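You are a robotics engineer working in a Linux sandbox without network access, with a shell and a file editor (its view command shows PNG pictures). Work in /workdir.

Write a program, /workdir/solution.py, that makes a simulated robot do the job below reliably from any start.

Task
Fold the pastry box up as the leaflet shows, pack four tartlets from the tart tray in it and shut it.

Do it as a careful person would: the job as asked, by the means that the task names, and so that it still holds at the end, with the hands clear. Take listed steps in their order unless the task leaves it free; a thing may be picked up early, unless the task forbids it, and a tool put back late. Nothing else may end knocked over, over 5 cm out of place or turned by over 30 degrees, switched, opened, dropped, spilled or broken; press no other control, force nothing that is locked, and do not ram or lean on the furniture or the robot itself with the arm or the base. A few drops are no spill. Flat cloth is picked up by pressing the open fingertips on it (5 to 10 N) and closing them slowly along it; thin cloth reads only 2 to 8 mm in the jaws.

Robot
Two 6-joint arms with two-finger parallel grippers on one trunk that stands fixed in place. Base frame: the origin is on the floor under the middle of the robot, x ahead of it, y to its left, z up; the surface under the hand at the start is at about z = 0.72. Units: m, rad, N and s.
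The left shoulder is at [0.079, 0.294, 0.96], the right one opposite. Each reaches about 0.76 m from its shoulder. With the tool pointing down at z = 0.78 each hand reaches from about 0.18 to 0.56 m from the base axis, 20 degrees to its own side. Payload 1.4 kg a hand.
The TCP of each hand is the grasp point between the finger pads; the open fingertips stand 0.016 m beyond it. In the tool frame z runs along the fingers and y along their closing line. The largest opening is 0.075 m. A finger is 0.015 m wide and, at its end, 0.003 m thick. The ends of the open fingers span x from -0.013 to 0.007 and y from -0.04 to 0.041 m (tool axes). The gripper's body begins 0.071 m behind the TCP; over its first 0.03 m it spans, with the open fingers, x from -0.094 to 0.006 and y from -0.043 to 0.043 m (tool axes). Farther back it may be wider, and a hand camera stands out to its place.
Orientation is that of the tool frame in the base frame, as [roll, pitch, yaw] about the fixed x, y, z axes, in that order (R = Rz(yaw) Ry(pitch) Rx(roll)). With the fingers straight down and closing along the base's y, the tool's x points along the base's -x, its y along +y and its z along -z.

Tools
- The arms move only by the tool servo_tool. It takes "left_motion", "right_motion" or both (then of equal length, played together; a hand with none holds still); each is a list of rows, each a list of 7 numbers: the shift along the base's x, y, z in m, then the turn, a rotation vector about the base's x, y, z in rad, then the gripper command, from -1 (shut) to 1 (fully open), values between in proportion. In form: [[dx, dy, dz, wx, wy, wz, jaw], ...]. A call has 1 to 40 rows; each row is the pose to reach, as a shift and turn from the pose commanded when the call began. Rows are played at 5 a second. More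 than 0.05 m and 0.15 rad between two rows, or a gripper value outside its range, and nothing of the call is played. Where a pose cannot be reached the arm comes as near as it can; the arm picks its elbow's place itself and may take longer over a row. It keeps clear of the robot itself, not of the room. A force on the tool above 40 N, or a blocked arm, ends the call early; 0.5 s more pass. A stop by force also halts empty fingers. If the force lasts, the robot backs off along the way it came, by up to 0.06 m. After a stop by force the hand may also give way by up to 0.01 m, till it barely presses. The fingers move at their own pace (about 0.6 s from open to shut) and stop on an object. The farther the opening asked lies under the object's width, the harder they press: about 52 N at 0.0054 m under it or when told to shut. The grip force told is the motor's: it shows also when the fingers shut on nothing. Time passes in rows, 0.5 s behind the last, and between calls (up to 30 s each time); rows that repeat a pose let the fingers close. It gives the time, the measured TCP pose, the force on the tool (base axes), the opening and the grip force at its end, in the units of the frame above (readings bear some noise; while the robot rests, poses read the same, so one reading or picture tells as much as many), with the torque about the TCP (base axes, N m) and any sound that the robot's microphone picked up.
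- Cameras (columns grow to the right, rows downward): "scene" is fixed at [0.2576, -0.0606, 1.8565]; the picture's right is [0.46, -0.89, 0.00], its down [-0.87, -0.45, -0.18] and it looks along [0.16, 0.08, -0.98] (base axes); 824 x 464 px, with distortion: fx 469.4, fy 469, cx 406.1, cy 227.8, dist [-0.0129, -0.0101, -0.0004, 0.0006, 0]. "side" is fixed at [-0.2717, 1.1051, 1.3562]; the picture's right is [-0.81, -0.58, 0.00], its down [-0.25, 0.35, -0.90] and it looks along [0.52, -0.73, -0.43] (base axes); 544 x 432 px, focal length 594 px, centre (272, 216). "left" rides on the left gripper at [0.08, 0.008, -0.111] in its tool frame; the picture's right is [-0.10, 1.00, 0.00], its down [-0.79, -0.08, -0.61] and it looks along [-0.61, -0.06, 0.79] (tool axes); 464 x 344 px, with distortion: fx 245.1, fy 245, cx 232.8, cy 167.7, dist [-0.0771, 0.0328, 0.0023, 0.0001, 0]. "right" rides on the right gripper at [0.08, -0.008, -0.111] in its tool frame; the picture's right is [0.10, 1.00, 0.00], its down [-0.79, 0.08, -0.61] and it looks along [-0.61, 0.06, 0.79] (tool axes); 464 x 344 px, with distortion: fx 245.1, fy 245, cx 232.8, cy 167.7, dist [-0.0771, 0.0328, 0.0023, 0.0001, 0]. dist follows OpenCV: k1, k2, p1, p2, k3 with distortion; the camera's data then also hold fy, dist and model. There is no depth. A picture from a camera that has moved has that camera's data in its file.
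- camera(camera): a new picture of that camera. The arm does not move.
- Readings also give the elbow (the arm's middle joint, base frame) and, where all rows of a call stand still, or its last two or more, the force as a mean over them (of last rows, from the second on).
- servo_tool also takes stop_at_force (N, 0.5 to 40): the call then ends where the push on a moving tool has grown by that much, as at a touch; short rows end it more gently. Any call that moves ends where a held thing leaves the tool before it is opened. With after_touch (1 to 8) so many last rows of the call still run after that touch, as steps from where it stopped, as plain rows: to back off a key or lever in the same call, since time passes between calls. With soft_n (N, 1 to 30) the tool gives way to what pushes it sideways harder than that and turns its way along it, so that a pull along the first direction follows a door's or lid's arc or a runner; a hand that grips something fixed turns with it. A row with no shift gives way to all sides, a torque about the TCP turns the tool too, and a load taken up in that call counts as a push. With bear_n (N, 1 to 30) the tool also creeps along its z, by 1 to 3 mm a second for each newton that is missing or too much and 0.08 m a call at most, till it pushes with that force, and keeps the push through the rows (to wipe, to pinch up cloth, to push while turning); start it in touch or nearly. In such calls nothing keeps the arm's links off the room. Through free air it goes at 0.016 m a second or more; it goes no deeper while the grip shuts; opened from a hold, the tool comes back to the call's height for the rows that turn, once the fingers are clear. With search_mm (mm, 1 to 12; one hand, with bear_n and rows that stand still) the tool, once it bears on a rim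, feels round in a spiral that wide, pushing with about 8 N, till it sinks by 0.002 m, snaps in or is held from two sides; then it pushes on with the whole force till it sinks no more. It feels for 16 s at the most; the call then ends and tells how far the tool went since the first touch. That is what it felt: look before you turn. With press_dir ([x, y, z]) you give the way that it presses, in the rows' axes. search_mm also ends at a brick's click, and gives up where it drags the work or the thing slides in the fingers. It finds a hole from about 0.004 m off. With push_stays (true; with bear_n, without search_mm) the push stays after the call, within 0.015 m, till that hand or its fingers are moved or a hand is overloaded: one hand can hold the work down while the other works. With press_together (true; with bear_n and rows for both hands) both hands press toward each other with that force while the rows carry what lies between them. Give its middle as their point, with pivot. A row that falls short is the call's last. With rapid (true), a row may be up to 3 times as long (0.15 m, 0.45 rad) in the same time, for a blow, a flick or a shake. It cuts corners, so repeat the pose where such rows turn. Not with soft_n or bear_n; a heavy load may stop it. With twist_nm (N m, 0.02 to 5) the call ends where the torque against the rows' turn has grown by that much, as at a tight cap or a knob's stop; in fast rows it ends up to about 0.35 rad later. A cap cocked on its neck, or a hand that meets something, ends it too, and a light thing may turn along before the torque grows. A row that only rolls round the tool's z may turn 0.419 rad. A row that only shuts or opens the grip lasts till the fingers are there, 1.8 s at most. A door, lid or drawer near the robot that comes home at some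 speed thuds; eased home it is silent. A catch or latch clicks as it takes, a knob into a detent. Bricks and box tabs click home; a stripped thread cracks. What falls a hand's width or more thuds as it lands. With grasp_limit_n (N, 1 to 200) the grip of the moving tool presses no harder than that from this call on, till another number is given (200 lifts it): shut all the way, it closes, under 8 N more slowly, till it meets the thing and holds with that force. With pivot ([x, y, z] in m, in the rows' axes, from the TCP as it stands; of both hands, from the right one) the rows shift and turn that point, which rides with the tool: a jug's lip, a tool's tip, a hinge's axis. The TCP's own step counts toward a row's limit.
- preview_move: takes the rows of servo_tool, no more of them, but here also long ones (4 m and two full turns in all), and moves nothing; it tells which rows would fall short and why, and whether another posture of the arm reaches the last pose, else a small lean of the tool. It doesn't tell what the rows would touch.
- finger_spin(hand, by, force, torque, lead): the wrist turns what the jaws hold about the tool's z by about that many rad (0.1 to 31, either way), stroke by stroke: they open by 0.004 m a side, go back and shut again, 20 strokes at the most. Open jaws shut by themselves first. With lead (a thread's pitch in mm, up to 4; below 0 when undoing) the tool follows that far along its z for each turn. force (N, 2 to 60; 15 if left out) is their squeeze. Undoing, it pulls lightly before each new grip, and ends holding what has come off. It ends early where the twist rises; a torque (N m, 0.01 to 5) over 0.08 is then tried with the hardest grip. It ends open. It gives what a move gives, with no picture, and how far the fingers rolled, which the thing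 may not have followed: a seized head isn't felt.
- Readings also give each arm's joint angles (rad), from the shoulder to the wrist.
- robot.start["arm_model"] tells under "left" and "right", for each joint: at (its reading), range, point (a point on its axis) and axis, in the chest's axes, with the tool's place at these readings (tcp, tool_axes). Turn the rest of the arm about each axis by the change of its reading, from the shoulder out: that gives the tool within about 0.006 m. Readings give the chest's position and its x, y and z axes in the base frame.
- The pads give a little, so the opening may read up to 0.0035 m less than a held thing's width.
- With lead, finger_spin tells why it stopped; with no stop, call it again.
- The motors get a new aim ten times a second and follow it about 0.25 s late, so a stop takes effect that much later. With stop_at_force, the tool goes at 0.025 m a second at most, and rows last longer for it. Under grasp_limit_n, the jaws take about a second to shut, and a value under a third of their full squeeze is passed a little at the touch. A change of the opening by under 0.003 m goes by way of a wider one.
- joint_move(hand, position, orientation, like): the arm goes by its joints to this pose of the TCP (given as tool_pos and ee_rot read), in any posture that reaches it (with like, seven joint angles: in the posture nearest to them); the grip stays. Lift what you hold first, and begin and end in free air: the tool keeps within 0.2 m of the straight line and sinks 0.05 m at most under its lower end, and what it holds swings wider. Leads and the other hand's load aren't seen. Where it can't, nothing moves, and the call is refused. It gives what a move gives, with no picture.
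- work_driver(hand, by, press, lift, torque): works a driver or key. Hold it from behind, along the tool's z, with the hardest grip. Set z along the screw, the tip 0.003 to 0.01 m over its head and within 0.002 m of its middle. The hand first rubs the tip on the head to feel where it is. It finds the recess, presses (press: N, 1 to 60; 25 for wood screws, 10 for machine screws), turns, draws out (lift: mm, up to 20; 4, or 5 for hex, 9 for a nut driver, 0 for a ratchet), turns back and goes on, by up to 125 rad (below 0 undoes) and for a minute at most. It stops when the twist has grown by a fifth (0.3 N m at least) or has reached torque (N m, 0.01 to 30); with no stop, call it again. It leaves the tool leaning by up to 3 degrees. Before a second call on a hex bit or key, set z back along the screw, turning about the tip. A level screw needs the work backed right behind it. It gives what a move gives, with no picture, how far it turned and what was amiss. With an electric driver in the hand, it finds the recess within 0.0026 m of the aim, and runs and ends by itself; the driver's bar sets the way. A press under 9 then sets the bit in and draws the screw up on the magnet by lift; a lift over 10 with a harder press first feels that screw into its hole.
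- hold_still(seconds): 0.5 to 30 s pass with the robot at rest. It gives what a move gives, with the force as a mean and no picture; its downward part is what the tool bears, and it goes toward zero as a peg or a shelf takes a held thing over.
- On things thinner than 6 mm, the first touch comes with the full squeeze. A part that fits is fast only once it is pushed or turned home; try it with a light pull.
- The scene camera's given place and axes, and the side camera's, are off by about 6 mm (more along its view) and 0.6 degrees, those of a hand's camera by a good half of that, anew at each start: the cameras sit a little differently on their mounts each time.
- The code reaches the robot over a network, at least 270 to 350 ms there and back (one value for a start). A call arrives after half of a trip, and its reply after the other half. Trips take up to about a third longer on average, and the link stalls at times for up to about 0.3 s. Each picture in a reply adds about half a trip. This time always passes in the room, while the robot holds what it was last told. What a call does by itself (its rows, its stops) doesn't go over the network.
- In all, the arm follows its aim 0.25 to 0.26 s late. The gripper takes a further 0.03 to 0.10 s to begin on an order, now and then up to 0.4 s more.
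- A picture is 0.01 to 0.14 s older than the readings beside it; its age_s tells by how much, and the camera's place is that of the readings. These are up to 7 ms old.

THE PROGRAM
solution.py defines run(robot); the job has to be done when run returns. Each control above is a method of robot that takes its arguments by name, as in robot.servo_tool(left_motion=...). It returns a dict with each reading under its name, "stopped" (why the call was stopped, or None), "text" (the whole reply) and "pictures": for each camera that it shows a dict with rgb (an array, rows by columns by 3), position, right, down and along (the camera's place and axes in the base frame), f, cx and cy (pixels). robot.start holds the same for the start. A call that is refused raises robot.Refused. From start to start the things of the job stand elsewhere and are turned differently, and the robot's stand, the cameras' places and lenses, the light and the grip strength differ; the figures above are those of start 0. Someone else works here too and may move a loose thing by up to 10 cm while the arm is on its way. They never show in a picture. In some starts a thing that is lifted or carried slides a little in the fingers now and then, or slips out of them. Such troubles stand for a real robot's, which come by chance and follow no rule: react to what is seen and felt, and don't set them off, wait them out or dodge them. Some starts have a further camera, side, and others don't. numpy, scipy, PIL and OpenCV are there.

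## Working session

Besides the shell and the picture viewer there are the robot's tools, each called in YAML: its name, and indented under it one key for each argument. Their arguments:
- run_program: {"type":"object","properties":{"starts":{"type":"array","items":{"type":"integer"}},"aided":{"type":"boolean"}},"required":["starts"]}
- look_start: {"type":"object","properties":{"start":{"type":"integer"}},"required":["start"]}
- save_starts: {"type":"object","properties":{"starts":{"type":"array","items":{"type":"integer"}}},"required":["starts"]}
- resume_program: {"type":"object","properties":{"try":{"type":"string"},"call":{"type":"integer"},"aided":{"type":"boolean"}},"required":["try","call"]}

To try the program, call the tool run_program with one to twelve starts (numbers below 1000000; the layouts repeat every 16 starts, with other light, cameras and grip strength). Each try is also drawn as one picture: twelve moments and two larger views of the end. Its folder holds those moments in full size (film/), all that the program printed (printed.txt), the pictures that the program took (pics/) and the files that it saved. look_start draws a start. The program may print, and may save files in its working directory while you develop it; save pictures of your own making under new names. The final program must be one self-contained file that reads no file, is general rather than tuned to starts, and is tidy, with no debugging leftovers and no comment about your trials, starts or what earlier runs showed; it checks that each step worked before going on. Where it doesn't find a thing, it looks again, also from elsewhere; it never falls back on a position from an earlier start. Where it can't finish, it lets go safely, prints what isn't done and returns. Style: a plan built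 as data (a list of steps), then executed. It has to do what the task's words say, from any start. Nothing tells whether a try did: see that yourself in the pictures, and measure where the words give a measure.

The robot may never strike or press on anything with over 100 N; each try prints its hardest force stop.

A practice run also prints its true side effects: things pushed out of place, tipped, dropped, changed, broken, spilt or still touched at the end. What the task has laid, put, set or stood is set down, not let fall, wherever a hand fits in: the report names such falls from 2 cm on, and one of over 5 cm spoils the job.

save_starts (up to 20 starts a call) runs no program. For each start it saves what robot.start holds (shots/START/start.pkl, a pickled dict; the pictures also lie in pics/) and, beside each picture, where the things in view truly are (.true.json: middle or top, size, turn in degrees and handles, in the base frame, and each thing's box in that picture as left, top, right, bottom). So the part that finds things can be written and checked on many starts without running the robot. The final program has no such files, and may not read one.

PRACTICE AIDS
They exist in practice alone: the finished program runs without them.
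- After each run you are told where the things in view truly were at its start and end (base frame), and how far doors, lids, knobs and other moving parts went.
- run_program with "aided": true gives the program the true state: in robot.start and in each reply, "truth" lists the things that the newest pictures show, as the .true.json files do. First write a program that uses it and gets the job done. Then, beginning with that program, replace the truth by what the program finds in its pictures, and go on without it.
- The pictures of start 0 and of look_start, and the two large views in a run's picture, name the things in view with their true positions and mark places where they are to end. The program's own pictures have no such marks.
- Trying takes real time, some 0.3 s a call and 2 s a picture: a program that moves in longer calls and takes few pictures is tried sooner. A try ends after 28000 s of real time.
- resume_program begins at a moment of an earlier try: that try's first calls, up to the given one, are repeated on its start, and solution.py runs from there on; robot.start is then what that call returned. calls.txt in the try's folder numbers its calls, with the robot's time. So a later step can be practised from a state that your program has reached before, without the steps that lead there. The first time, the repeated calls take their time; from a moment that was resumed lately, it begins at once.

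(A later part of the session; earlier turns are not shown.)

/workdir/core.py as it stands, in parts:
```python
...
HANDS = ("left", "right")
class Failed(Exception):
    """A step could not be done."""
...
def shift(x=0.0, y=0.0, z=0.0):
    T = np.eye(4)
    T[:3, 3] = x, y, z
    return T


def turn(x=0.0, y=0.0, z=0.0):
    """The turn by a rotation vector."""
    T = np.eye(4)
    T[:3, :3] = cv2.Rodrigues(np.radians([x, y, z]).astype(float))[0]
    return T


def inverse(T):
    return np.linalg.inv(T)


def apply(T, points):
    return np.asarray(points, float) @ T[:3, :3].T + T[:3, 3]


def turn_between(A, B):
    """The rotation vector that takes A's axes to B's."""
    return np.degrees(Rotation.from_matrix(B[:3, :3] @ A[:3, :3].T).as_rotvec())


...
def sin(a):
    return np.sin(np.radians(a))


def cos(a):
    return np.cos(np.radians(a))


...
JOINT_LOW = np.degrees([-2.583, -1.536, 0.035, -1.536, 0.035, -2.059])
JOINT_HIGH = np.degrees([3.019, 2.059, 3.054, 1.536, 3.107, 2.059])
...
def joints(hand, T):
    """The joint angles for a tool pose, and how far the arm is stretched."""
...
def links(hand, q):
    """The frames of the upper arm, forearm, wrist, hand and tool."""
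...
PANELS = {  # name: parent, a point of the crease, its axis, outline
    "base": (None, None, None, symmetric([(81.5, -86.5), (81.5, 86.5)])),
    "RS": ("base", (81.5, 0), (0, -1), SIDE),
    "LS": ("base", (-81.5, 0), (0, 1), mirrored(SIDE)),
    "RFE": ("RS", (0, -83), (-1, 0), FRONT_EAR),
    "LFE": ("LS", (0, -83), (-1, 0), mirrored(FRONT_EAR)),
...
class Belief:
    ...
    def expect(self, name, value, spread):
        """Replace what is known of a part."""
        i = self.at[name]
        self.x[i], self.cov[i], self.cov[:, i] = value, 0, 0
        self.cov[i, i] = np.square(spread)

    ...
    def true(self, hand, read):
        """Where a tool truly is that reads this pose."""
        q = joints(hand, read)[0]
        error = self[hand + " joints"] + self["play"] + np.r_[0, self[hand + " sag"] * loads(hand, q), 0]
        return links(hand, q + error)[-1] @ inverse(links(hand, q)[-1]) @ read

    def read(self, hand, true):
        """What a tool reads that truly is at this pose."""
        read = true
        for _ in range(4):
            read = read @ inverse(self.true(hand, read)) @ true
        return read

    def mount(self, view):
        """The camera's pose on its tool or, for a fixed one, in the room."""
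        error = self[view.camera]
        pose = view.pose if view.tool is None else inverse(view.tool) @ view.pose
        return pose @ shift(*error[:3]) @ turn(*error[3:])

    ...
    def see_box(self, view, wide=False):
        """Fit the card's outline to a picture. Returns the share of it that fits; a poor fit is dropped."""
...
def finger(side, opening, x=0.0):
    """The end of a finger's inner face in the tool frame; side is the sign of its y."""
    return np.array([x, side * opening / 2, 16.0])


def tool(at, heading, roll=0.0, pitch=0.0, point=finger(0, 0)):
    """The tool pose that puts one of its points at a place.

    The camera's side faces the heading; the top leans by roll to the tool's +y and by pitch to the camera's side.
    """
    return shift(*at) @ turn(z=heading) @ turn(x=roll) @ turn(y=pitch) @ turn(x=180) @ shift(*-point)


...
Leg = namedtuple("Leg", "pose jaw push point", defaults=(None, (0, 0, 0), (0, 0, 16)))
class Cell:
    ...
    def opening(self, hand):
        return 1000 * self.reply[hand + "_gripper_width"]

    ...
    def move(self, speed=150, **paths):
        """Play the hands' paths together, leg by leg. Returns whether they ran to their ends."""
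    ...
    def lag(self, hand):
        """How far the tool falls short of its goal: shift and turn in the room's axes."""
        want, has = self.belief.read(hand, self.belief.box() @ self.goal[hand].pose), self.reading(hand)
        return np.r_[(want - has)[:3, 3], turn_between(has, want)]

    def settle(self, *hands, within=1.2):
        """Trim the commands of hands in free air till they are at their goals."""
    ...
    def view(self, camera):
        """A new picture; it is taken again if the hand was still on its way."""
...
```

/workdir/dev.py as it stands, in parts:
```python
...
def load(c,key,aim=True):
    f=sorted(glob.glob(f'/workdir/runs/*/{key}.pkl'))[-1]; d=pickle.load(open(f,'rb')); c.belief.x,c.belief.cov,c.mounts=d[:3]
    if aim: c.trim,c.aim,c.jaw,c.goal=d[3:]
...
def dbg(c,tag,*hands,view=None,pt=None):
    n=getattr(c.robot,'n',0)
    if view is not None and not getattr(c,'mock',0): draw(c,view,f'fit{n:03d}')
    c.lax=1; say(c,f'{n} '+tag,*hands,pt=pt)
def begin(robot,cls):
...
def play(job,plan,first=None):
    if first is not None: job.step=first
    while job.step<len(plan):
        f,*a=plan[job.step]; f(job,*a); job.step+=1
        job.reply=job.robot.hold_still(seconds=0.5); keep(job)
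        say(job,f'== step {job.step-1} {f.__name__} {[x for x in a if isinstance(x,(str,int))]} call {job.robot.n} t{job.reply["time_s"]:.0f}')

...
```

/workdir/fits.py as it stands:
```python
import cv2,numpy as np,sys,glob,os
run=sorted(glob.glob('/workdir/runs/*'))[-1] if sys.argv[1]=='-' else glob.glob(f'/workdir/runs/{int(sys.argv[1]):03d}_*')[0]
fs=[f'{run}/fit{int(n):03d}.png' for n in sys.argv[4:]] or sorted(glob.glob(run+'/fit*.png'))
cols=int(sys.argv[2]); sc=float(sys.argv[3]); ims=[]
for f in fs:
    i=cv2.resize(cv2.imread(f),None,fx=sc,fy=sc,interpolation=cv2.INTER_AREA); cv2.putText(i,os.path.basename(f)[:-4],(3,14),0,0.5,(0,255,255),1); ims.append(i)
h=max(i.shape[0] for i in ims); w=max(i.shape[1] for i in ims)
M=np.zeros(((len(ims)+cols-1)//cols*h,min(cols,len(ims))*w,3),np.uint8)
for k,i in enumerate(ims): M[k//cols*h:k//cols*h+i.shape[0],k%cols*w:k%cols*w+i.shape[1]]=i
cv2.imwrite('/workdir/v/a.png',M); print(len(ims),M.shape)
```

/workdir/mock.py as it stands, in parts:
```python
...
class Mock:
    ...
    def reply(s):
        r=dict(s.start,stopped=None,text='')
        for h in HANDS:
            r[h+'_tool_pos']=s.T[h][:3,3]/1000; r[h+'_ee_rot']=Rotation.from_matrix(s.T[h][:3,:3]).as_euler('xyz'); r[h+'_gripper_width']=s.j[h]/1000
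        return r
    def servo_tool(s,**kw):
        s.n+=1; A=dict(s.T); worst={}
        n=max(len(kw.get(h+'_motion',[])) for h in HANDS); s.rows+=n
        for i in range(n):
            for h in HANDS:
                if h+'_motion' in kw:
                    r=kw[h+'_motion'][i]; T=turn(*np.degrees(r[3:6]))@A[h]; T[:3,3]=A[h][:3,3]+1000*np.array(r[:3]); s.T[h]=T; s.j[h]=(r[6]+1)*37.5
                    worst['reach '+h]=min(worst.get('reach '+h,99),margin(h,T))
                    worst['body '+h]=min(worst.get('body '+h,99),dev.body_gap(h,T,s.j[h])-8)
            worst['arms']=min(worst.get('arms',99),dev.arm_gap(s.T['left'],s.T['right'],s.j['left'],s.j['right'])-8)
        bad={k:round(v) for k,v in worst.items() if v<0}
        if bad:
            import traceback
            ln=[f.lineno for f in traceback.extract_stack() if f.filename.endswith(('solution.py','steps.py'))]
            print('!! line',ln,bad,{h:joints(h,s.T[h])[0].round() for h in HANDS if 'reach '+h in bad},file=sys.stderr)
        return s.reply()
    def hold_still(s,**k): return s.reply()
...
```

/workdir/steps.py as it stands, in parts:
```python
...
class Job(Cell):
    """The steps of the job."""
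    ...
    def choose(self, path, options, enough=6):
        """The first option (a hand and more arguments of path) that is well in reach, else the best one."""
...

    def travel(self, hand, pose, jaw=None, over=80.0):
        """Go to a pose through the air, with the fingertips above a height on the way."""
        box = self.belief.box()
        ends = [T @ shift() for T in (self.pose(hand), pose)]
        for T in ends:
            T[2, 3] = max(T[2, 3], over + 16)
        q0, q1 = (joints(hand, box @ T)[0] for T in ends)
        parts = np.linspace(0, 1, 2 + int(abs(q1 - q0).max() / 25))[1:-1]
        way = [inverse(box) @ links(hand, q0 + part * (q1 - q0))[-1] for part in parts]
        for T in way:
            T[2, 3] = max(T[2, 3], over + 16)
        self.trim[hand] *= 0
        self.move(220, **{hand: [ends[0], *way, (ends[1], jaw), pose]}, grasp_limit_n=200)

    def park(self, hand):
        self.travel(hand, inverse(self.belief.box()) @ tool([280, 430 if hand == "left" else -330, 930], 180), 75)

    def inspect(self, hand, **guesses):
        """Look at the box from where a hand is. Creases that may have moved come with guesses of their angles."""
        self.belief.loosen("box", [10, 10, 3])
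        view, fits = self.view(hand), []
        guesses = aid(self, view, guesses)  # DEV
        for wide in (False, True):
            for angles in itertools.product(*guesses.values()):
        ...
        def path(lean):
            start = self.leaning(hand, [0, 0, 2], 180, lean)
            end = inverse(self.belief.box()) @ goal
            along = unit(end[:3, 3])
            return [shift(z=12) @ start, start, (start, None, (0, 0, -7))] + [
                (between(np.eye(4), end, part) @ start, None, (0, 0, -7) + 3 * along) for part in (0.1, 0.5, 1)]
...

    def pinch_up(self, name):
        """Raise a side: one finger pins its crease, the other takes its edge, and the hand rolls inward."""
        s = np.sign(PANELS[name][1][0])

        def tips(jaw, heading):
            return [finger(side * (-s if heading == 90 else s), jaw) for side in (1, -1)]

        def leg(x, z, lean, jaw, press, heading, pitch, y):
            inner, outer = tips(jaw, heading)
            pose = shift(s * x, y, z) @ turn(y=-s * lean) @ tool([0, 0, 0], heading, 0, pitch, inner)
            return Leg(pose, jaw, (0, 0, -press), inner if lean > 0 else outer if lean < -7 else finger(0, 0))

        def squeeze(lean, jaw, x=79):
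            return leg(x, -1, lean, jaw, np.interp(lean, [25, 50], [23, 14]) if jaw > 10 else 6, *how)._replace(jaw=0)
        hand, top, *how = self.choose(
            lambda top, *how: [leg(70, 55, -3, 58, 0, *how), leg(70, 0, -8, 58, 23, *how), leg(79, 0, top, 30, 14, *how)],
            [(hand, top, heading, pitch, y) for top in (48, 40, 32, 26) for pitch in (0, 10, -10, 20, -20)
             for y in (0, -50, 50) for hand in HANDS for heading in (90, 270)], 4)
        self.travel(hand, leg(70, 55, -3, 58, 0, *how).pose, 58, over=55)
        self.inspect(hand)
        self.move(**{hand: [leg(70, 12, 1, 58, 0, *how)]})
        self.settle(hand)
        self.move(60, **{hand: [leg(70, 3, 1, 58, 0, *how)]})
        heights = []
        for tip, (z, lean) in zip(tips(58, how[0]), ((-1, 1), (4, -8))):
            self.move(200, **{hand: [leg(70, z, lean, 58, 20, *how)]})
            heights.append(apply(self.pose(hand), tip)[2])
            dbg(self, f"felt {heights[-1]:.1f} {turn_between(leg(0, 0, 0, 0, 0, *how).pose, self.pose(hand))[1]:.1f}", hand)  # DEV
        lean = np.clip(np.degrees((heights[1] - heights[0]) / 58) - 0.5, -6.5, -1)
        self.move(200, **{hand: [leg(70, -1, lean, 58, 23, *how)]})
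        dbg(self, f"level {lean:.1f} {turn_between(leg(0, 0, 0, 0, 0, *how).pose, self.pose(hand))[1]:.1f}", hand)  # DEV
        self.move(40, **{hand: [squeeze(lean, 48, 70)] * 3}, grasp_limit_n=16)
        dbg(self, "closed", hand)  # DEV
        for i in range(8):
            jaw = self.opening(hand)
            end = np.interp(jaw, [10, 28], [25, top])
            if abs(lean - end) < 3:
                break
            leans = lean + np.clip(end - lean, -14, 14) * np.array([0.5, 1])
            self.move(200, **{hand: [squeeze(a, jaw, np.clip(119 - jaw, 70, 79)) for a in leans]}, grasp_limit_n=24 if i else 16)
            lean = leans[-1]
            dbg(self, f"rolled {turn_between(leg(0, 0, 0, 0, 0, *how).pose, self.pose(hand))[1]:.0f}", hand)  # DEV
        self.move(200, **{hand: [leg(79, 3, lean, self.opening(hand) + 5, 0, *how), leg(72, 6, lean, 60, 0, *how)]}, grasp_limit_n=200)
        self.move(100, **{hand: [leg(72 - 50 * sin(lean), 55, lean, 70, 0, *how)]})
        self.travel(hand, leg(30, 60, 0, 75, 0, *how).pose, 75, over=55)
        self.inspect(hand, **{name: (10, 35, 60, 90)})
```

```bash
cd /workdir && python3 - <<'E'
s=open('steps.py').read()
a=s.index('    def travel('); b=s.index('    def park(')
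s=s[:a]+'''    def travel(self, hand, pose, jaw=None, over=80.0):
        """Go to a pose through the air, by the joints, with the fingertips above a height on the way."""
        box = self.belief.box()

        def raised(T):
            return shift(z=max(0, over - apply(T, [finger(side, self.jaw[hand]) for side in (1, -1)])[:, 2].min())) @ T

        def in_range(T):
            return np.clip(joints(hand, self.belief.read(hand, box @ T))[0], JOINT_LOW + [4, 4, 25, 4, 4, 4], JOINT_HIGH - 4)

        def posed(q):
            return inverse(box) @ self.belief.true(hand, links(hand, q)[-1])
        for _ in range(3):
            q0, q1 = (in_range(raised(T)) for T in (self.pose(hand), pose))
            way = [posed(in_range(raised(posed(q0 + part * (q1 - q0)))))
                   for part in np.linspace(0, 1, 2 + int(abs(q1 - q0).max() / 20))]
            self.trim[hand] *= 0
            self.move(220, **{hand: [*way[:-1], (way[-1], jaw), pose]}, grasp_limit_n=200)
            if np.linalg.norm(self.lag(hand)[:3]) < 20 and np.linalg.norm(self.lag(hand)[3:]) < 8:
                return
        raise Failed(f"the {hand} hand did not get to its place")

'''+s[b:]
a=s.index('    def pinch_up(')
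s=s[:a]+'''    def pinch_up(self, name):
        """Raise a side: one finger pins its crease, the other takes its edge, and the hand rolls inward."""
        s, angle = np.sign(PANELS[name][1][0]), self.belief[name]
        root = 77

        def tips(jaw, heading):
            return [finger(side * (-s if heading == 90 else s), jaw) for side in (1, -1)]

        def leg(x, z, lean, jaw, press, heading, pitch, y):
            inner, outer = tips(jaw, heading)
            pose = shift(s * x, y, z) @ turn(y=-s * lean) @ tool([0, 0, 0], heading, 0, pitch, inner)
            return Leg(pose, jaw, (0, 0, -press), inner if lean > 0 or angle > 8 else outer if lean < -7 else finger(0, 0))

        def squeeze(lean, jaw):
            press = np.interp(lean + angle, [22, 40], [23, 11]) if jaw > 10 else 6
            return leg(root if lean + angle < 5 else 79, -1, lean, jaw, press, *how)._replace(jaw=0)

        def tilt():  # DEV
            return -s * turn_between(leg(0, 0, 0, 0, 0, *how).pose, self.pose(hand))[1]  # DEV
        hand, top, *how = self.choose(
            lambda top, *how: [leg(70, 55, -3, 58, 0, *how), leg(70, 0, -8, 58, 23, *how), leg(79, 0, top, 30, 11, *how)],
            [(hand, top, heading, pitch, y) for top in (48, 40, 32, 26) for pitch in (0, 10, -10, 20, -20)
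             for y in (0, -50, 50) for hand in HANDS for heading in (90, 270)], 4)
        self.travel(hand, leg(70, 55, -3, 56, 0, *how).pose, 56, over=50)
        self.inspect(hand)
        x = root if angle < 8 else 72
        self.move(**{hand: [leg(x, 12, 0, 56, 0, *how)]})
        self.settle(hand)
        lean = -2
        if angle < 8:
            heights = []
            for tip, (z, lean) in zip(tips(56, how[0]), ((-1, 1), (4, -8))):
                self.move(90, **{hand: [leg(x, z, lean, 56, 18, *how)]})
                heights.append(apply(self.pose(hand), tip)[2])
                dbg(self, f"felt {heights[-1]:.1f} {tilt():.1f}", hand)  # DEV
            lean = np.clip(np.degrees((heights[1] - heights[0]) / 56) - 0.5, -6.5, -1)
        self.move(90, **{hand: [squeeze(lean, 56)._replace(jaw=56) if angle < 8 else leg(x, -1, lean, 56, 12, *how)]})
        dbg(self, f"level {lean:.1f} {tilt():.1f}", hand)  # DEV
        self.move(40, **{hand: [squeeze(lean, 42 * cos(angle))] * 4}, grasp_limit_n=16)
        dbg(self, "closed", hand)  # DEV
        for i in range(8):
            jaw = self.opening(hand)
            end = np.interp(jaw, [10, 28], [25, top])
            if abs(lean - end) < 3:
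                break
            leans = lean + np.clip(end - lean, -14, 14) * np.array([0.5, 1])
            if not self.move(200, **{hand: [squeeze(a, jaw) for a in leans]}, grasp_limit_n=16 if lean + angle < 20 else 24):
                break
            lean = leans[-1]
            dbg(self, f"rolled {tilt():.0f}", hand)  # DEV
        self.move(200, **{hand: [leg(79, 3, lean, self.opening(hand) + 5, 0, *how), leg(72, 6, lean, 60, 0, *how)]}, grasp_limit_n=200)
        self.move(120, **{hand: [leg(72 - 30 * sin(lean), 35, 0.8 * lean, 70, 0, *how), leg(30, 60, 0, 75, 0, *how)]})
        self.inspect(hand, **{name: (10, 35, 60, 90)})
'''
open('steps.py','w').write(s)
E
cat > solution.py <<'E'
import sys; sys.path.insert(0,'/workdir')
from dev import *
from steps import *
def cal(c):
    load(c,'cal6',False); c.park('right')
def side(c,n):
    for i in range(5):
        if c.belief[n]>80: break
        c.pinch_up(n)
def run(robot):
    job=begin(robot,Job)
    play(job,[(cal,),(Job.drag,shift(390,190,720)),(side,'LS'),(side,'RS')])
E
python3 mock.py 6 2>&1 | head -30
```

```text
!! line [12, 9, 148] {'body left': -8} {}
!! line [12, 9, 148] {'body left': -13} {}
!! line [12, 9, 152] {'body left': -11} {}
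!! line [12, 9, 154] {'body left': -2} {}
choose ('left', 0) slack 31
choose ('left', 48, 90, 0, 0) slack 14
choose ('left', 48, 90, 0, 0) slack 27
start 6 calls 25 rows 115
```

resume_program:
  try: "039_start6"
  call: 8
  aided: true

```text
start 6: the program ran to its end; ended at 250 s after 149 calls; force stops 0; side effects: none; picture: runs/046_start6/film.png
truly, at the start (base frame, m): pastry box middle [0.465, 0.142, 0.721], turned -3.0 degrees; tartlet middle [0.422, -0.109, 0.733], turned -98.0 degrees; pastry box inside top [0.465, 0.144, 0.723], turned -3.0 degrees; tartlet middle [0.499, -0.111, 0.733], turned -75.0 degrees; tartlet middle [0.649, -0.132, 0.733], turned -29.0 degrees; tartlet middle [0.573, -0.13, 0.733], turned -52.0 degrees; pastry box left front ear middle [0.359, 0.042, 0.721], turned to 0.0 degrees (shut 90.0, open 0.0); pastry box left side middle [0.365, 0.148, 0.721], turned to 0.0 degrees (shut 90.0, open 0.0); pastry box inner wall middle [0.456, -0.006, 0.721], turned to 0.0 degrees (shut 90.0, open 0.0); pastry box wall top middle [0.457, 0.015, 0.721], turned to 0.0 degrees (shut 90.0, open 0.0); pastry box left back ear middle [0.371, 0.252, 0.721], turned to 0.0 degrees (shut 90.0, open 0.0); tart tray middle [0.536, -0.12, 0.724], turned -98.0 degrees; pastry box front wall middle [0.459, 0.037, 0.721], turned to -0.0 degrees (shut 90.0, open 0.0); pastry box back wall middle [0.47, 0.247, 0.721], turned to -0.0 degrees (shut 90.0, open 0.0); hopper lid middle [0.46, -0.407, 0.736], turned -90.0 degrees; pastry box right front ear middle [0.558, 0.031, 0.721], turned to 0.0 degrees (shut 90.0, open 0.0)
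truly, at the end (base frame, m): pastry box middle [0.448, 0.16, 0.721], turned -1.0 degrees; tartlet middle [0.422, -0.109, 0.733], turned -98.0 degrees; pastry box inside top [0.448, 0.162, 0.723], turned -1.0 degrees; tartlet middle [0.499, -0.111, 0.733], turned -75.0 degrees; tartlet middle [0.649, -0.132, 0.733], turned -29.0 degrees; tartlet middle [0.573, -0.13, 0.733], turned -52.0 degrees; pastry box right side middle [0.548, 0.158, 0.725], turned to 12.3 degrees (shut 90.0, open 0.0); pastry box right back ear middle [0.55, 0.262, 0.725], turned to 0.3 degrees (shut 90.0, open 0.0); pastry box right front ear middle [0.545, 0.052, 0.725], turned to 0.0 degrees (shut 90.0, open 0.0); pastry box front wall middle [0.446, 0.055, 0.722], turned to 0.6 degrees (shut 90.0, open 0.0); pastry box back wall middle [0.451, 0.265, 0.722], turned to 0.0 degrees (shut 90.0, open 0.0); pastry box wall top middle [0.445, 0.033, 0.722], turned to -0.0 degrees (shut 90.0, open 0.0); pastry box inner wall middle [0.445, 0.012, 0.722], turned to -0.0 degrees (shut 90.0, open 0.0); pastry box left side middle [0.348, 0.163, 0.722], turned to 0.2 degrees (shut 90.0, open 0.0); pastry box left back ear middle [0.351, 0.267, 0.722], turned to 0.6 degrees (shut 90.0, open 0.0); pastry box left front ear middle [0.346, 0.057, 0.722], turned to 0.5 degrees (shut 90.0, open 0.0)
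truly, parts that move: pastry box left front ear turns from 90 (shut) to 0 (open) degrees: 0 at the start, 0 to 0.5 on the way, 0.5 at the end; pastry box left side turns from 90 (shut) to 0 (open) degrees: 0 at the start, 0 to 0.2 on the way, 0.2 at the end; pastry box inner wall turns from 90 (shut) to 0 (open) degrees: 0 at the start, 0 to 0 on the way, -0 at the end; pastry box wall top turns from 90 (shut) to 0 (open) degrees: 0 at the start, 0 to 0 on the way, -0 at the end; pastry box left back ear turns from 90 (shut) to 0 (open) degrees: 0 at the start, 0 to 0.6 on the way, 0.6 at the end; pastry box front wall turns from 90 (shut) to 0 (open) degrees: -0 at the start, -0 to 0.6 on the way, 0.6 at the end; pastry box back wall turns from 90 (shut) to 0 (open) degrees: -0 at the start, -0 to 0.2 on the way, 0 at the end; pastry box right front ear turns from 90 (shut) to 0 (open) degrees: 0 at the start, 0 to 0 on the way, 0 at the end
evel -1.0 -5.3 | l 88.6 2.0 -13.1 F 2 -1 21 w55.4 | box 15 -10 1 y-2 t0  
102 closed | l 92.7 -1.8 -7.2 F 5 -2 22 w45.0 g17 | box 16 -10 1 y-2 t0  
103 rolled 9 | l 82.9 0.2 -3.5 F -1 -2 24 w28.3 | box 17 -10 1 y-2 t0  
104 rolled 21 | l 69.1 0.1 -4.5 F -3 -2 23 w0.0 g7 | box 20 -11 1 y-2 t0  
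107 see 0.97 d1.5  | box 16 -10 1 y-2 t0  
choose ('left', 48, 90, 0, 0) slack 5
109 see 0.98 d1.1  | box 15 -9 1 y-2 t0  
114 felt -2.9 -0.2 | l 100.2 -1.3 -3.0 F 3 -1 19 w55.9 | box 15 -9 1 y-2 t0  
115 felt 7.2 -4.1 | l 119.3 -6.4 9.2 F -2 -0 20 w55.9 | box 15 -9 1 y-2 t0  
116 level -1.0 -5.3 | l 85.3 1.9 -14.8 F 5 -2 18 w55.7 | box 15 -9 1 y-2 t0  
117 closed | l 93.1 -2.5 -5.2 F 1 -0 21 w45.1 g13 | box 15 -9 1 y-2 t0  
118 rolled 7 | l 70.6 0.6 -4.8 F -1 -1 23 w0.1 g17 | box 18 -9 1 y-2 t0 RS1 
119 rolled 24 | l 71.9 0.9 1.6 F -2 -1 14 w0.1 g17 | box 18 -9 1 y-2 t0 RS1 
122 see 0.97 d1.3  | box 15 -10 1 y-2 t0 RS1 
choose ('left', 48, 270, 0, 0) slack 14
124 see 0.98 d1.5  | box 14 -11 1 y-2 t0 RS1 
129 felt -2.7 -0.8 | l 96.4 6.0 -3.1 F 4 -1 17 w56.5 | box 14 -11 1 y-2 t0 RS1 
130 felt -3.3 -8.5 | l 101.4 5.7 0.8 F -4 0 18 w56.4 | box 14 -11 1 y-2 t0 RS1 
131 level -1.1 -3.9 | l 93.1 5.7 -6.8 F 2 -1 22 w56.5 | box 14 -11 1 y-2 t0 RS1 
132 closed | l 88.9 6.1 -7.1 F 5 0 20 w46.2 g14 | box 15 -11 1 y-2 t0 RS1 
133 rolled 9 | l 85.4 5.4 -2.0 F 4 0 22 w45.1 g10 | box 15 -11 1 y-2 t0 RS17 
134 rolled 22 | l 76.0 5.2 0.7 F -1 1 21 w25.0 | box 16 -10 1 y-1 t0 RS3 
135 rolled 36 | l 69.9 5.2 -0.6 F -6 2 16 w0.2 g45 | box 20 -10 1 y-1 t0 RS3 
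136 rolled 26 | l 74.5 5.5 2.1 F 0 -0 2 w0.2 g45 | box 23 -12 1 y-1 t0 RS3 
139 see 1.00 d2.0  | box 15 -13 1 y-2 t0 RS3 
choose ('left', 48, 270, 0, 0) slack 9
141 see 0.99 d2.1  | box 14 -11 1 y-2 t0 RS3 
146 felt -4.0 -0.7 | l 97.4 4.0 -4.3 F 3 0 19 w56.1 | box 14 -11 1 y-2 t0 RS3 
147 felt 1.5 -6.5 | l 109.2 1.8 4.7 F -1 0 19 w55.9 | box 14 -11 1 y-2 t0 RS3 
148 level -1.0 -4.8 | l 87.3 4.8 -12.4 F 2 -0 19 w56.0 | box 14 -11 1 y-2 t0 RS3 
149 closed | l 88.1 4.1 -8.2 F 2 -0 22 w46.1 g15 | box 14 -11 1 y-2 t0 RS3 
150 rolled 9 | l 84.3 3.7 -3.0 F 4 -1 24 w45.3 g12 | box 14 -11 1 y-2 t0 RS19 
151 rolled 22 | l 79.4 4.4 0.4 F -3 1 21 w24.0 | box 14 -10 1 y-2 t0 RS12 
152 rolled 37 | l 73.0 3.9 -1.4 F -5 2 18 w0.0 g41 | box 18 -10 1 y-2 t0 RS12 
153 rolled 27 | l 77.4 3.8 0.9 F -2 2 7 w0.0 g40 | box 21 -12 1 y-1 t0 RS12 
156 see 0.98 d2.2  | box 14 -13 1 y-1 t0 RS12 
== step 3 side ['RS'] call 157 t250 | box 14 -13 1 y-1 t0 RS12
```

```bash
cd /workdir && cat runs/046*/printed.txt | cut -c1-150 | head -60
```

```text
resumed 039_start6/state_0008.pkl 0.0020
choose ('left', 48, 270, 0, 0) slack 7
10 see 0.80 d1.6  | box 15 -8 1 y-2 t0  
12 felt -0.5 3.8 | l -120.0 5.7 1.3 F -2 1 24 w55.9 | box 15 -8 1 y-2 t0  
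13 felt -4.2 -5.4 | l -118.3 5.0 -1.5 F -4 1 23 w55.9 | box 15 -8 1 y-2 t0  
14 level -4.2 -0.8 | l -125.1 5.6 -4.3 F -3 1 28 w55.9 | box 15 -8 1 y-2 t0  
15 closed | l -110.9 4.5 -2.2 F 0 1 24 w29.5 g16 | box 14 -8 2 y-2 t0  
16 rolled 11 | l -99.5 6.4 -0.6 F 2 0 21 w10.5 | box 12 -8 2 y-2 t0  
17 rolled 25 | l -92.5 7.5 -3.3 F -1 1 18 w0.4 g22 | box 10 -7 2 y-2 t0  
20 see 0.81 d1.5  | box 13 -9 2 y-2 t0  
choose ('left', 48, 270, 0, 0) slack 6
22 see 0.79 d1.4  | box 14 -9 2 y-2 t0  
25 felt -0.9 4.4 | l -121.7 5.0 1.3 F -2 1 23 w56.3 | box 14 -9 1 y-2 t0  
26 felt -4.4 -5.3 | l -119.8 5.1 -1.8 F -4 3 24 w56.3 | box 14 -9 1 y-2 t0  
27 level -4.1 -0.7 | l -124.5 5.3 -3.9 F -3 2 27 w56.3 | box 14 -9 1 y-2 t0  
28 closed | l -112.3 4.6 -2.4 F 1 1 24 w30.5 | box 14 -9 2 y-2 t0  
29 rolled 11 | l -101.9 5.6 -1.1 F 3 1 20 w10.8 | box 12 -8 2 y-2 t0  
30 rolled 25 | l -92.8 7.7 -3.6 F -1 0 17 w0.0 g16 | box 10 -8 2 y-2 t0  
33 see 0.77 d1.3  | box 13 -9 2 y-2 t0  
choose ('left', 48, 270, 0, 0) slack 7
35 see 0.81 d1.3  | box 14 -8 2 y-2 t0  
40 felt -0.8 3.5 | l -120.9 4.4 0.9 F -1 1 22 w56.2 | box 14 -8 1 y-2 t0  
41 felt -4.5 -5.2 | l -119.5 3.3 -1.9 F -4 2 24 w56.1 | box 14 -8 1 y-2 t0  
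42 level -4.3 -1.1 | l -123.7 5.2 -4.1 F -3 1 26 w56.2 | box 14 -8 1 y-2 t0  
43 closed | l -112.7 4.6 -2.7 F 1 0 22 w31.5 | box 14 -8 2 y-2 t0  
44 rolled 11 | l -100.9 5.5 -0.9 F 2 -1 22 w12.2 | box 14 -8 2 y-2 t0  
45 rolled 25 | l -91.4 5.2 -3.1 F -2 0 17 w0.0 g45 | box 11 -7 1 y-2 t0  
48 see 0.75 d1.7  | box 13 -9 1 y-2 t0  
choose ('left', 48, 270, 0, 0) slack 6
50 see 0.78 d1.5  | box 15 -8 1 y-2 t0  
54 felt -1.1 4.1 | l -119.8 5.3 0.9 F -1 0 24 w55.4 | box 15 -8 1 y-2 t0  
55 felt -4.6 -5.4 | l -118.2 4.1 -1.9 F -3 3 23 w55.4 | box 15 -8 1 y-2 t0  
56 level -4.0 -0.8 | l -122.2 6.1 -4.1 F -3 1 27 w55.4 | box 15 -8 1 y-2 t0  
57 closed | l -110.6 4.9 -4.4 F -3 1 27 w30.5 g14 | box 15 -8 1 y-2 t0  
58 rolled 10 | l -96.2 5.5 -2.0 F 5 0 18 w0.0 g2 | box 13 -8 2 y-2 t0  
59 rolled 26 | l -90.5 6.0 -0.2 F -2 1 6 w0.0 | box 13 -8 1 y-2 t0  
62 see 0.92 d1.3  | box 14 -9 1 y-2 t0  
choose ('left', 48, 270, 0, 0) slack 5
64 see 0.89 d1.8  | box 15 -9 1 y-2 t0  
68 felt -1.0 4.1 | l -120.6 5.4 1.0 F -1 2 24 w56.2 | box 15 -9 1 y-2 t0  
69 felt -4.4 -5.4 | l -119.4 4.8 -1.8 F -3 1 20 w56.2 | box 15 -9 1 y-2 t0  
70 level -4.0 -0.5 | l -125.1 7.2 -4.9 F -3 0 26 w56.2 | box 15 -9 1 y-2 t0  
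71 closed | l -113.4 6.2 -5.1 F -1 0 26 w29.0 g17 | box 15 -9 2 y-2 t0  
72 rolled 11 | l -99.2 5.8 -1.7 F 3 -1 20 w4.3 | box 12 -9 2 y-2 t0  
73 rolled 26 | l -93.8 5.5 -0.2 F -3 2 6 w0.2 g31 | box 10 -8 1 y-2 t0  
76 see 0.91 d1.5  | box 14 -9 1 y-2 t0  
== step 2 side ['LS'] call 77 t122 | box 14 -9 1 y-2 t0  
choose ('left', 48, 90, 0, 0) slack 8
79 see 0.95 d2.0  | box 15 -9 1 y-1 t0  
84 felt -3.9 -1.0 | l 96.1 -1.2 -4.3 F 2 -2 18 w55.9 | box 15 -9 1 y-1 t0  
85 felt -0.6 -7.0 | l 106.7 -3.1 2.8 F -3 1 18 w55.9 | box 15 -9 1 y-1 t0  
86 level -1.0 -4.2 | l 91.9 -0.7 -9.4 F 1 -2 22 w56.3 | box 15 -9 1 y-1 t0  
87 closed | l 91.6 -0.8 -6.9 F 1 1 21 w48.0 g16 | box 16 -10 1 y-1 t0  
88 rolled 8 | l 80.8 0.2 -3.5 F -1 -2 23 w27.9 | box 16 -10 1 y-1 t0  
89 rolled 21 | l 64.0 0.6 -4.9 F 1 -2 17 w0.0 g9 | box 18 -10 1 y-1 t0  
92 see 0.96 d2.1  | box 16 -10 1 y-2 t0  
choose ('left', 48, 90, 0, 0) slack 8
94 see 0.92 d1.3  | box 15 -10 1 y-2 t0  
99 felt -2.9 -0.6 | l 100.0 -1.1 -3.2 F 2 -0 19 w55.3 | box 15 -10 1 y-2 t0  
100 felt 6.5 -5.4 | l 117.9 -6.3 9.1 F -1 0 20 w55.2 | box 15 -10 1 y-2 t0  
```

```bash
cd /workdir && python3 - <<'E'
import pickle,numpy as np
from core import *
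np.set_printoptions(precision=1,suppress=True,linewidth=200)
for r,keys in (('046',('12','13','14','84','85','86','114','115','116')),('045',('16','17','18','92','93','94'))):
  for h,a,q,F,T,tag in pickle.load(open(f'runs/{r}_start6/log.pkl','rb')):
    if tag.split()[0] in keys: print(tag[:20].ljust(20),joints(h,a)[0],joints(h,a)[0]-joints(h,q)[0],a[:3,3],q[:3,3],np.array(F),np.array(T))
E
python3 fits.py 46 2 0.5 79 109
```

```text
12 felt -0.5 3.8     [ -17.2   27.8  143.4   16.3   93.8 -100.3] [-0.1  4.5  1.7  2.   3.1  0. ] [256.7 205.3 718.7] [292.6 184.9 740.3] [-1.9  1.2 23.5] [-0.1 -0.6  0.1]
13 felt -4.2 -5.4    [ -18.5   22.8  152.6    0.7   96.  -100.7] [-0.2  3.3  1.4  1.1  3.9  0.2] [267.  203.5 721.4] [291.7 184.  740.1] [-3.4  1.3 22.9] [-0.1 -0.5  0.1]
14 level -4.2 -0.8   [ -18.    26.4  149.4    8.4   96.1 -100.3] [0.2 4.8 1.6 3.  4.4 0.2] [247.4 212.5 712.8] [286.2 185.3 735.9] [-3.3  1.  28.2] [-0.1 -0.6  0. ]
84 felt -3.9 -1.0    [-22.9  66.6  71.1  43.7  87.2  69.7] [ 0.1  5.4  2.7 -2.6 -2.3 -0.4] [487.7 154.8 682.3] [518.  149.1 736.3] [ 2.3 -2.  17.7] [0.1 0.7 0. ]
85 felt -0.6 -7.0    [-21.9  78.6  49.1  64.9  83.3  71.5] [ 0.3  7.3  2.3  1.2 -4.5  0.5] [478.7 155.7 675.1] [529.5 146.9 741.7] [-2.8  0.7 18. ] [-0.1 -0.4  0. ]
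86 level -1.0 -4.2   [-22.7  70.8  68.   49.5  84.6  69.9] [-0.   6.7  4.3 -1.5 -3.9  0.1] [462.2 159.4 663. ] [514.5 150.  730.2] [ 1.4 -1.7 21.5] [-0.1 -0.5  0. ]
114 felt -2.9 -0.2   [-22.8  68.8  67.3  44.8  87.2  69.6] [-0.1  5.2  3.6 -3.2 -2.6 -0.6] [497.2 151.9 679. ] [530.5 147.4 736.3] [ 3.1 -0.9 18.9] [0.1 0.7 0.1]
115 felt 7.2 -4.1    [-21.7  82.1  42.4  67.6  83.2  71.3] [ 0.1  8.2  2.4  2.8 -4.6  0.4] [488.5 152.6 671.5] [549.8 142.  747.4] [-2.  -0.3 19.6] [-0.1 -0.5  0.1]
116 level -1.0 -5.3  [-22.6  73.1  63.9  50.8  84.5  69.8] [-0.   6.   4.2 -2.7 -4.2 -0. ] [471.6 156.3 659. ] [516.8 151.3 722.5] [ 5.2 -1.7 17.9] [0.  0.1 0.1]
16 felt -0.5 2.4     [-16.8  28.7 142.2  17.7  94.1 -99.8] [0.4 4.3 2.2 4.3 3.7 0.6] [257.4 207.7 717.8] [305.  179.8 740.3] [ 1.  -0.6 17.3] [-0.1 -0.5 -0.1]
17 felt -6.2 -7.2    [ -18.    23.5  151.3    1.7   96.3 -100.1] [0.3 2.8 1.2 4.2 4.3 0.7] [270.5 205.4 720.2] [303.5 179.9 739.8] [-1.4 -0.3 13.6] [-0.1 -0.3 -0.1]
18 level -6.1 -5.0   [-17.7  26.3 150.    6.9  96.1 -99.9] [0.4 4.6 2.  6.1 4.6 0.6] [248.9 213.  712.1] [302.5 179.7 738.1] [-3.   0.5 21.6] [-0.2 -0.6 -0.1]
92 felt -4.4 -0.7    [-23.3  61.6  80.3  38.4  86.9  72.4] [-0.1  5.1  2.8 -1.7 -2.8 -0.5] [472.9 157.4 687.3] [507.9 152.8 737.6] [ 0.9 -0.1 17.3] [0.1 0.6 0. ]
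93 felt -8.2 8.0     [-22.4  71.8  62.2  58.3  83.3  74. ] [-0.2  6.1  2.5  1.  -4.1  0.1] [461.2 159.2 679.5] [509.6 154.  734.7] [-2.9  1.6 17. ] [-0.1 -0.5  0.1]
94 level -4.2 4.4    [-22.8  68.4  71.   48.7  84.2  73.3] [-0.1  6.5  3.4 -1.1 -4.  -0.1] [460.9 159.  671.2] [509.  152.3 733.8] [ 0.8 -1.4 20.7] [-0.1 -0.5 -0. ]
2 (344, 928, 3)
```

```bash
cd /workdir && cp solution.py sol_keep.py && cat > solution.py <<'E'
import sys; sys.path.insert(0,'/workdir')
from dev import *
from steps import *
def run(robot):
    c=begin(robot,Job); h='left'
    def leg(x,z,lean,press,pt):
        return Leg(shift(x,0,z)@turn(y=-lean)@tool([0,0,0],90,0,0,finger(-1,56)),56,(0,0,-press),pt)
    c.travel(h,leg(70,55,-3,0,finger(0,0)).pose,56,50); c.inspect(h)
    c.move(left=[leg(77,12,0,0,finger(0,0))]); c.settle(h); c.move(left=[leg(77,3,0,0,finger(0,0))])
    for z,lean,P,pt in ((-1,1,18,finger(-1,56)),(4,-8,18,finger(1,56)),(-1,-1,23,finger(0,0)),(4,-8,18,finger(1,56)),(4,-8,8,finger(1,56))):
        c.move(90,left=[leg(77,z,lean,P,pt)]); dbg(c,f'press {lean}',h); print('    ',np.degrees(c.reply['left_joint angles']),c.reply['time_s'])
        for i in range(2):
            c.reply=c.robot.hold_still(seconds=0.5); dbg(c,'  hold',h); print('    ',np.degrees(c.reply['left_joint angles']),c.reply['time_s'])
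        v=c.view(h); b=copy.deepcopy(c.belief); b.expect('play',[0]*6,[2]*6); s=b.see_box(v); print('   vis',round(s,2),apply(inverse(b.box())@b.debug['eye']@inverse(b.mount(v)),finger(0,0)),b.debug['play'])
E
```

```text
(no output)
```

resume_program:
  try: "046_start6"
  call: 77
  aided: true

```text
start 6: the program ran to its end; ended at 153 s after 25 calls; force stops 0; side effects: none; picture: runs/047_start6/film.png
truly, at the start (base frame, m): pastry box middle [0.465, 0.142, 0.721], turned -3.0 degrees; tartlet middle [0.422, -0.109, 0.733], turned -98.0 degrees; pastry box inside top [0.465, 0.144, 0.723], turned -3.0 degrees; tartlet middle [0.499, -0.111, 0.733], turned -75.0 degrees; tartlet middle [0.649, -0.132, 0.733], turned -29.0 degrees; tartlet middle [0.573, -0.13, 0.733], turned -52.0 degrees; pastry box left front ear middle [0.359, 0.042, 0.721], turned to 0.0 degrees (shut 90.0, open 0.0); pastry box left side middle [0.365, 0.148, 0.721], turned to 0.0 degrees (shut 90.0, open 0.0); pastry box inner wall middle [0.456, -0.006, 0.721], turned to 0.0 degrees (shut 90.0, open 0.0); pastry box wall top middle [0.457, 0.015, 0.721], turned to 0.0 degrees (shut 90.0, open 0.0); pastry box left back ear middle [0.371, 0.252, 0.721], turned to 0.0 degrees (shut 90.0, open 0.0); tart tray middle [0.536, -0.12, 0.724], turned -98.0 degrees; pastry box front wall middle [0.459, 0.037, 0.721], turned to -0.0 degrees (shut 90.0, open 0.0); pastry box back wall middle [0.47, 0.247, 0.721], turned to -0.0 degrees (shut 90.0, open 0.0); hopper lid middle [0.46, -0.407, 0.736], turned -90.0 degrees; pastry box right front ear middle [0.558, 0.031, 0.721], turned to 0.0 degrees (shut 90.0, open 0.0)
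truly, at the end (base frame, m): pastry box middle [0.418, 0.165, 0.721], turned -4.0 degrees; tartlet middle [0.422, -0.109, 0.733], turned -98.0 degrees; pastry box inside top [0.418, 0.167, 0.723], turned -4.0 degrees; tartlet middle [0.499, -0.111, 0.733], turned -75.0 degrees; tartlet middle [0.649, -0.132, 0.733], turned -29.0 degrees; tartlet middle [0.573, -0.13, 0.733], turned -52.0 degrees; pastry box right side middle [0.518, 0.159, 0.722], turned to 0.2 degrees (shut 90.0, open 0.0); pastry box right back ear middle [0.524, 0.263, 0.722], turned to 0.2 degrees (shut 90.0, open 0.0); pastry box right front ear middle [0.511, 0.053, 0.722], turned to 0.0 degrees (shut 90.0, open 0.0); pastry box back wall middle [0.425, 0.27, 0.722], turned to 0.1 degrees (shut 90.0, open 0.0); pastry box front wall middle [0.411, 0.06, 0.722], turned to 0.1 degrees (shut 90.0, open 0.0); pastry box wall top middle [0.41, 0.038, 0.722], turned to -0.0 degrees (shut 90.0, open 0.0); pastry box inner wall middle [0.408, 0.017, 0.722], turned to -0.0 degrees (shut 90.0, open 0.0); pastry box left side middle [0.318, 0.172, 0.722], turned to 0.2 degrees (shut 90.0, open 0.0); pastry box right lid wing middle [0.522, 0.367, 0.722], turned to 0.0 degrees (shut 90.0, open 0.0); pastry box left back ear middle [0.325, 0.276, 0.722], turned to 0.8 degrees (shut 90.0, open 0.0)
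truly, parts that move: pastry box left front ear turns from 90 (shut) to 0 (open) degrees: 0 at the start, 0 to 0.3 on the way, 0.3 at the end; pastry box left side turns from 90 (shut) to 0 (open) degrees: 0 at the start, 0 to 0.2 on the way, 0.2 at the end; pastry box inner wall turns from 90 (shut) to 0 (open) degrees: 0 at the start, 0 to 0 on the way, -0 at the end; pastry box wall top turns from 90 (shut) to 0 (open) degrees: 0 at the start, 0 to 0 on the way, -0 at the end; pastry box left back ear turns from 90 (shut) to 0 (open) degrees: 0 at the start, 0 to 0.8 on the way, 0.8 at the end; pastry box front wall turns from 90 (shut) to 0 (open) degrees: -0 at the start, -0 to 0.2 on the way, 0.1 at the end; pastry box back wall turns from 90 (shut) to 0 (open) degrees: -0 at the start, -0 to 0.2 on the way, 0.1 at the end; pastry box right front ear turns from 90 (shut) to 0 (open) degrees: 0 at the start, 0 to 0 on the way, 0 at the end
resumed 046_start6/state_0077.pkl 0.0077
79 see 0.98 d1.7  | box 15 -9 1 y-2 t0  
83 press 1 | l 101.9 -2.2 -4.1 F -1 0 17 w56.3 | box 15 -9 1 y-2 t0  
     [ 23.4  60.5   0.   69.6  44.5  89.7 -70.4] 128.7
84   hold | l 102.1 -1.8 -3.9 F 1 0 17 w56.4 | box 15 -9 1 y-2 t0  
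     [ 23.3  60.5   0.   69.6  44.5  89.7 -70.4] 130.1
85   hold | l 102.1 -1.8 -3.9 F 0 -0 17 w56.4 | box 15 -9 1 y-2 t0  
     [ 23.3  60.5   0.   69.6  44.5  89.7 -70.4] 131.4
   vis 0.92 [103.6   2.8   0.9] [ 0.5 -0.6 -0.2  0.7 -0.1  0.4]
87 press -8 | l 109.6 -3.2 0.1 F -2 0 18 w56.4 | box 15 -9 1 y-2 t0  
     [ 22.4  70.5   0.   48.7  62.   87.8 -71.6] 133.7
88   hold | l 103.3 -0.9 -3.9 F -4 1 15 w56.4 | box 15 -9 1 y-2 t0  
     [ 22.4  70.7   0.   49.5  62.2  87.8 -71.6] 135.1
89   hold | l 103.3 -0.9 -3.8 F -4 1 16 w56.4 | box 15 -9 1 y-2 t0  
     [ 22.4  70.7   0.   49.5  62.3  87.8 -71.6] 136.5
   vis 0.97 [103.5   1.2   3.3] [-0.2 -0.9  0.3  0.5  0.8 -0.1]
91 press -1 | l 98.8 -2.7 -8.6 F 8 -2 21 w56.2 | box 15 -9 1 y-2 t0  
     [ 23.1  63.5   0.   64.8  49.2  88.5 -70.5] 138.7
92   hold | l 99.4 -2.8 -8.3 F 6 -1 21 w56.2 | box 15 -9 1 y-2 t0  
     [ 23.1  63.5   0.   64.7  49.2  88.5 -70.5] 140.1
93   hold | l 99.4 -2.8 -8.3 F 7 -2 21 w56.2 | box 15 -9 1 y-2 t0  
     [ 23.1  63.5   0.   64.7  49.2  88.5 -70.5] 141.6
   vis 0.94 [103.1   3.    1.2] [ 0.4 -1.  -0.3  0.9  0.7  0.1]
95 press -8 | l 105.9 -2.1 -1.7 F -3 1 16 w56.6 | box 15 -9 1 y-2 t0  
     [ 22.4  70.4   0.   49.5  61.9  87.7 -71.5] 143.9
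96   hold | l 103.0 -1.1 -3.8 F -4 1 17 w56.6 | box 15 -9 1 y-2 t0  
     [ 22.4  70.6   0.   49.8  62.1  87.7 -71.4] 145.3
97   hold | l 103.0 -1.1 -3.8 F -2 1 17 w56.6 | box 15 -9 1 y-2 t0  
     [ 22.4  70.6   0.   49.8  62.1  87.7 -71.4] 146.7
   vis 0.98 [103.1   0.6   3.7] [-0.3 -1.   0.2  0.6  0.9 -0.2]
99 press -8 | l 104.1 -0.2 -0.1 F -5 2 7 w56.4 | box 15 -9 1 y-2 t0  
     [ 22.3  70.7   0.   48.6  63.3  87.7 -71.6] 149.1
100   hold | l 104.1 -0.7 -0.2 F -2 1 7 w56.4 | box 15 -9 1 y-2 t0  
     [ 22.3  70.8   0.   48.4  63.4  87.7 -71.6] 150.5
101   hold | l 104.1 -0.6 -0.2 F -2 2 8 w56.3 | box 15 -9 1 y-2 t0  
     [ 22.3  70.8   0.   48.4  63.4  87.7 -71.6] 151.9
   vis 0.94 [103.2   1.1   4.9] [-0.3 -0.6  0.3  0.4  0.9 -0.2]
```

```bash
cd /workdir && cp sol_keep.py solution.py && python3 - <<'E'
s=open('steps.py').read()
a=s.index('    def pinch_up(')
s=s[:a]+'''    def pinch_up(self, name):
        """Raise a side: one finger pins its crease, the other takes its edge, and the hand rolls inward."""
        s, angle = np.sign(PANELS[name][1][0]), self.belief[name]

        def leg(x, z, lean, jaw, press, heading, pitch, y):
            inner = finger(-s if heading == 90 else s, jaw)
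            pose = shift(s * x, y, z) @ turn(y=-s * lean) @ tool([0, 0, 0], heading, 0, pitch, inner)
            return Leg(pose, jaw, (0, 0, -press), inner)

        def tilt():  # DEV
            return -s * turn_between(leg(0, 0, 0, 0, 0, *how).pose, self.pose(hand))[1]  # DEV
        hand, top, *how = self.choose(
            lambda top, *how: [leg(61, 55, -3, 64, 0, *how), leg(61, 0, -4, 64, 21, *how), leg(79, 0, top, 30, 11, *how)],
            [(hand, top, heading, pitch, y) for top in (45, 37, 29) for pitch in (0, 10, -10, 20, -20)
             for y in (0, -50, 50) for hand in HANDS for heading in (90, 270)], 4)
        self.travel(hand, leg(61, 55, -3, 64, 0, *how).pose, 64, over=50)
        self.inspect(hand)
        lean = -3.3
        self.move(**{hand: [leg(61, 12, lean, 64, 0, *how)]})
        self.settle(hand)
        if angle < 12:
            self.move(110, **{hand: [leg(61, 3, lean, 64, 0, *how), leg(61, -1, lean, 64, 21, *how)]})
            self.move(200, **{hand: [leg(x, -1, lean, jaw, 21, *how) for x, jaw in ((61, 58), (64, 52), (64, 52))]})
            dbg(self, f"closed {tilt():.1f}", hand)  # DEV
            self.move(200, **{hand: [leg(x, -1, lean, jaw, 21, *how) for x, lean, jaw in ((69, 4, 46), (74, 11.5, 41), (79, 19, 36))]})
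            dbg(self, f"rolled {tilt():.1f}", hand)  # DEV
            lean, jaw, order, limit = 19, 33, 31, 200
        else:
            self.move(110, **{hand: [leg(61, 3, lean, 64, 0, *how), leg(61, 2, lean, 64, 0, *how)]})
            self.move(60, **{hand: [leg(76, 2, lean, 46, 0, *how), leg(77, -1, lean, 45, 12, *how)]})
            self.move(40, **{hand: [leg(79, -1, lean, 35 * cos(angle), 15, *how)._replace(jaw=0)] * 5}, grasp_limit_n=24)
            dbg(self, f"closed {tilt():.1f}", hand)  # DEV
            jaw, order, limit = self.opening(hand), 0, 24
        for _ in range(8):
            end = np.interp(self.opening(hand), [8, 22], [25, top])
            if abs(lean - end) < 3:
                break
            leans = lean + np.clip(end - lean, -15, 15) * np.array([0.5, 1])
            presses = np.interp(leans + angle, [24, 42], [21, 11]) if self.opening(hand) > 8 else (6, 6)
            if not self.move(200, **{hand: [leg(79, -1, a, jaw, press, *how)._replace(jaw=order) for a, press in zip(leans, presses)]}, grasp_limit_n=limit):
                break
            lean, jaw = leans[-1], self.opening(hand)
            dbg(self, f"rolled {tilt():.0f}", hand)  # DEV
        self.move(200, **{hand: [leg(79, 3, lean, self.opening(hand) + 5, 0, *how), leg(72, 6, lean, 60, 0, *how)]}, grasp_limit_n=200)
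        self.move(120, **{hand: [leg(72 - 30 * sin(lean), 35, 0.8 * lean, 70, 0, *how), leg(30, 60, 0, 75, 0, *how)]})
        self.inspect(hand, **{name: (10, 35, 60, 90)})
'''
open('steps.py','w').write(s)
E
sed -i 's/range(5)/range(4)/' solution.py
python3 mock.py 6 2>&1 | head -30
```

```text
!! line [12, 9, 137] {'body left': -15} {}
!! line [12, 9, 138] {'body left': -10} {}
choose ('left', 0) slack 31
choose ('left', 45, 90, 0, 0) slack 18
choose ('left', 45, 90, 0, 0) slack 28
start 6 calls 22 rows 116
```

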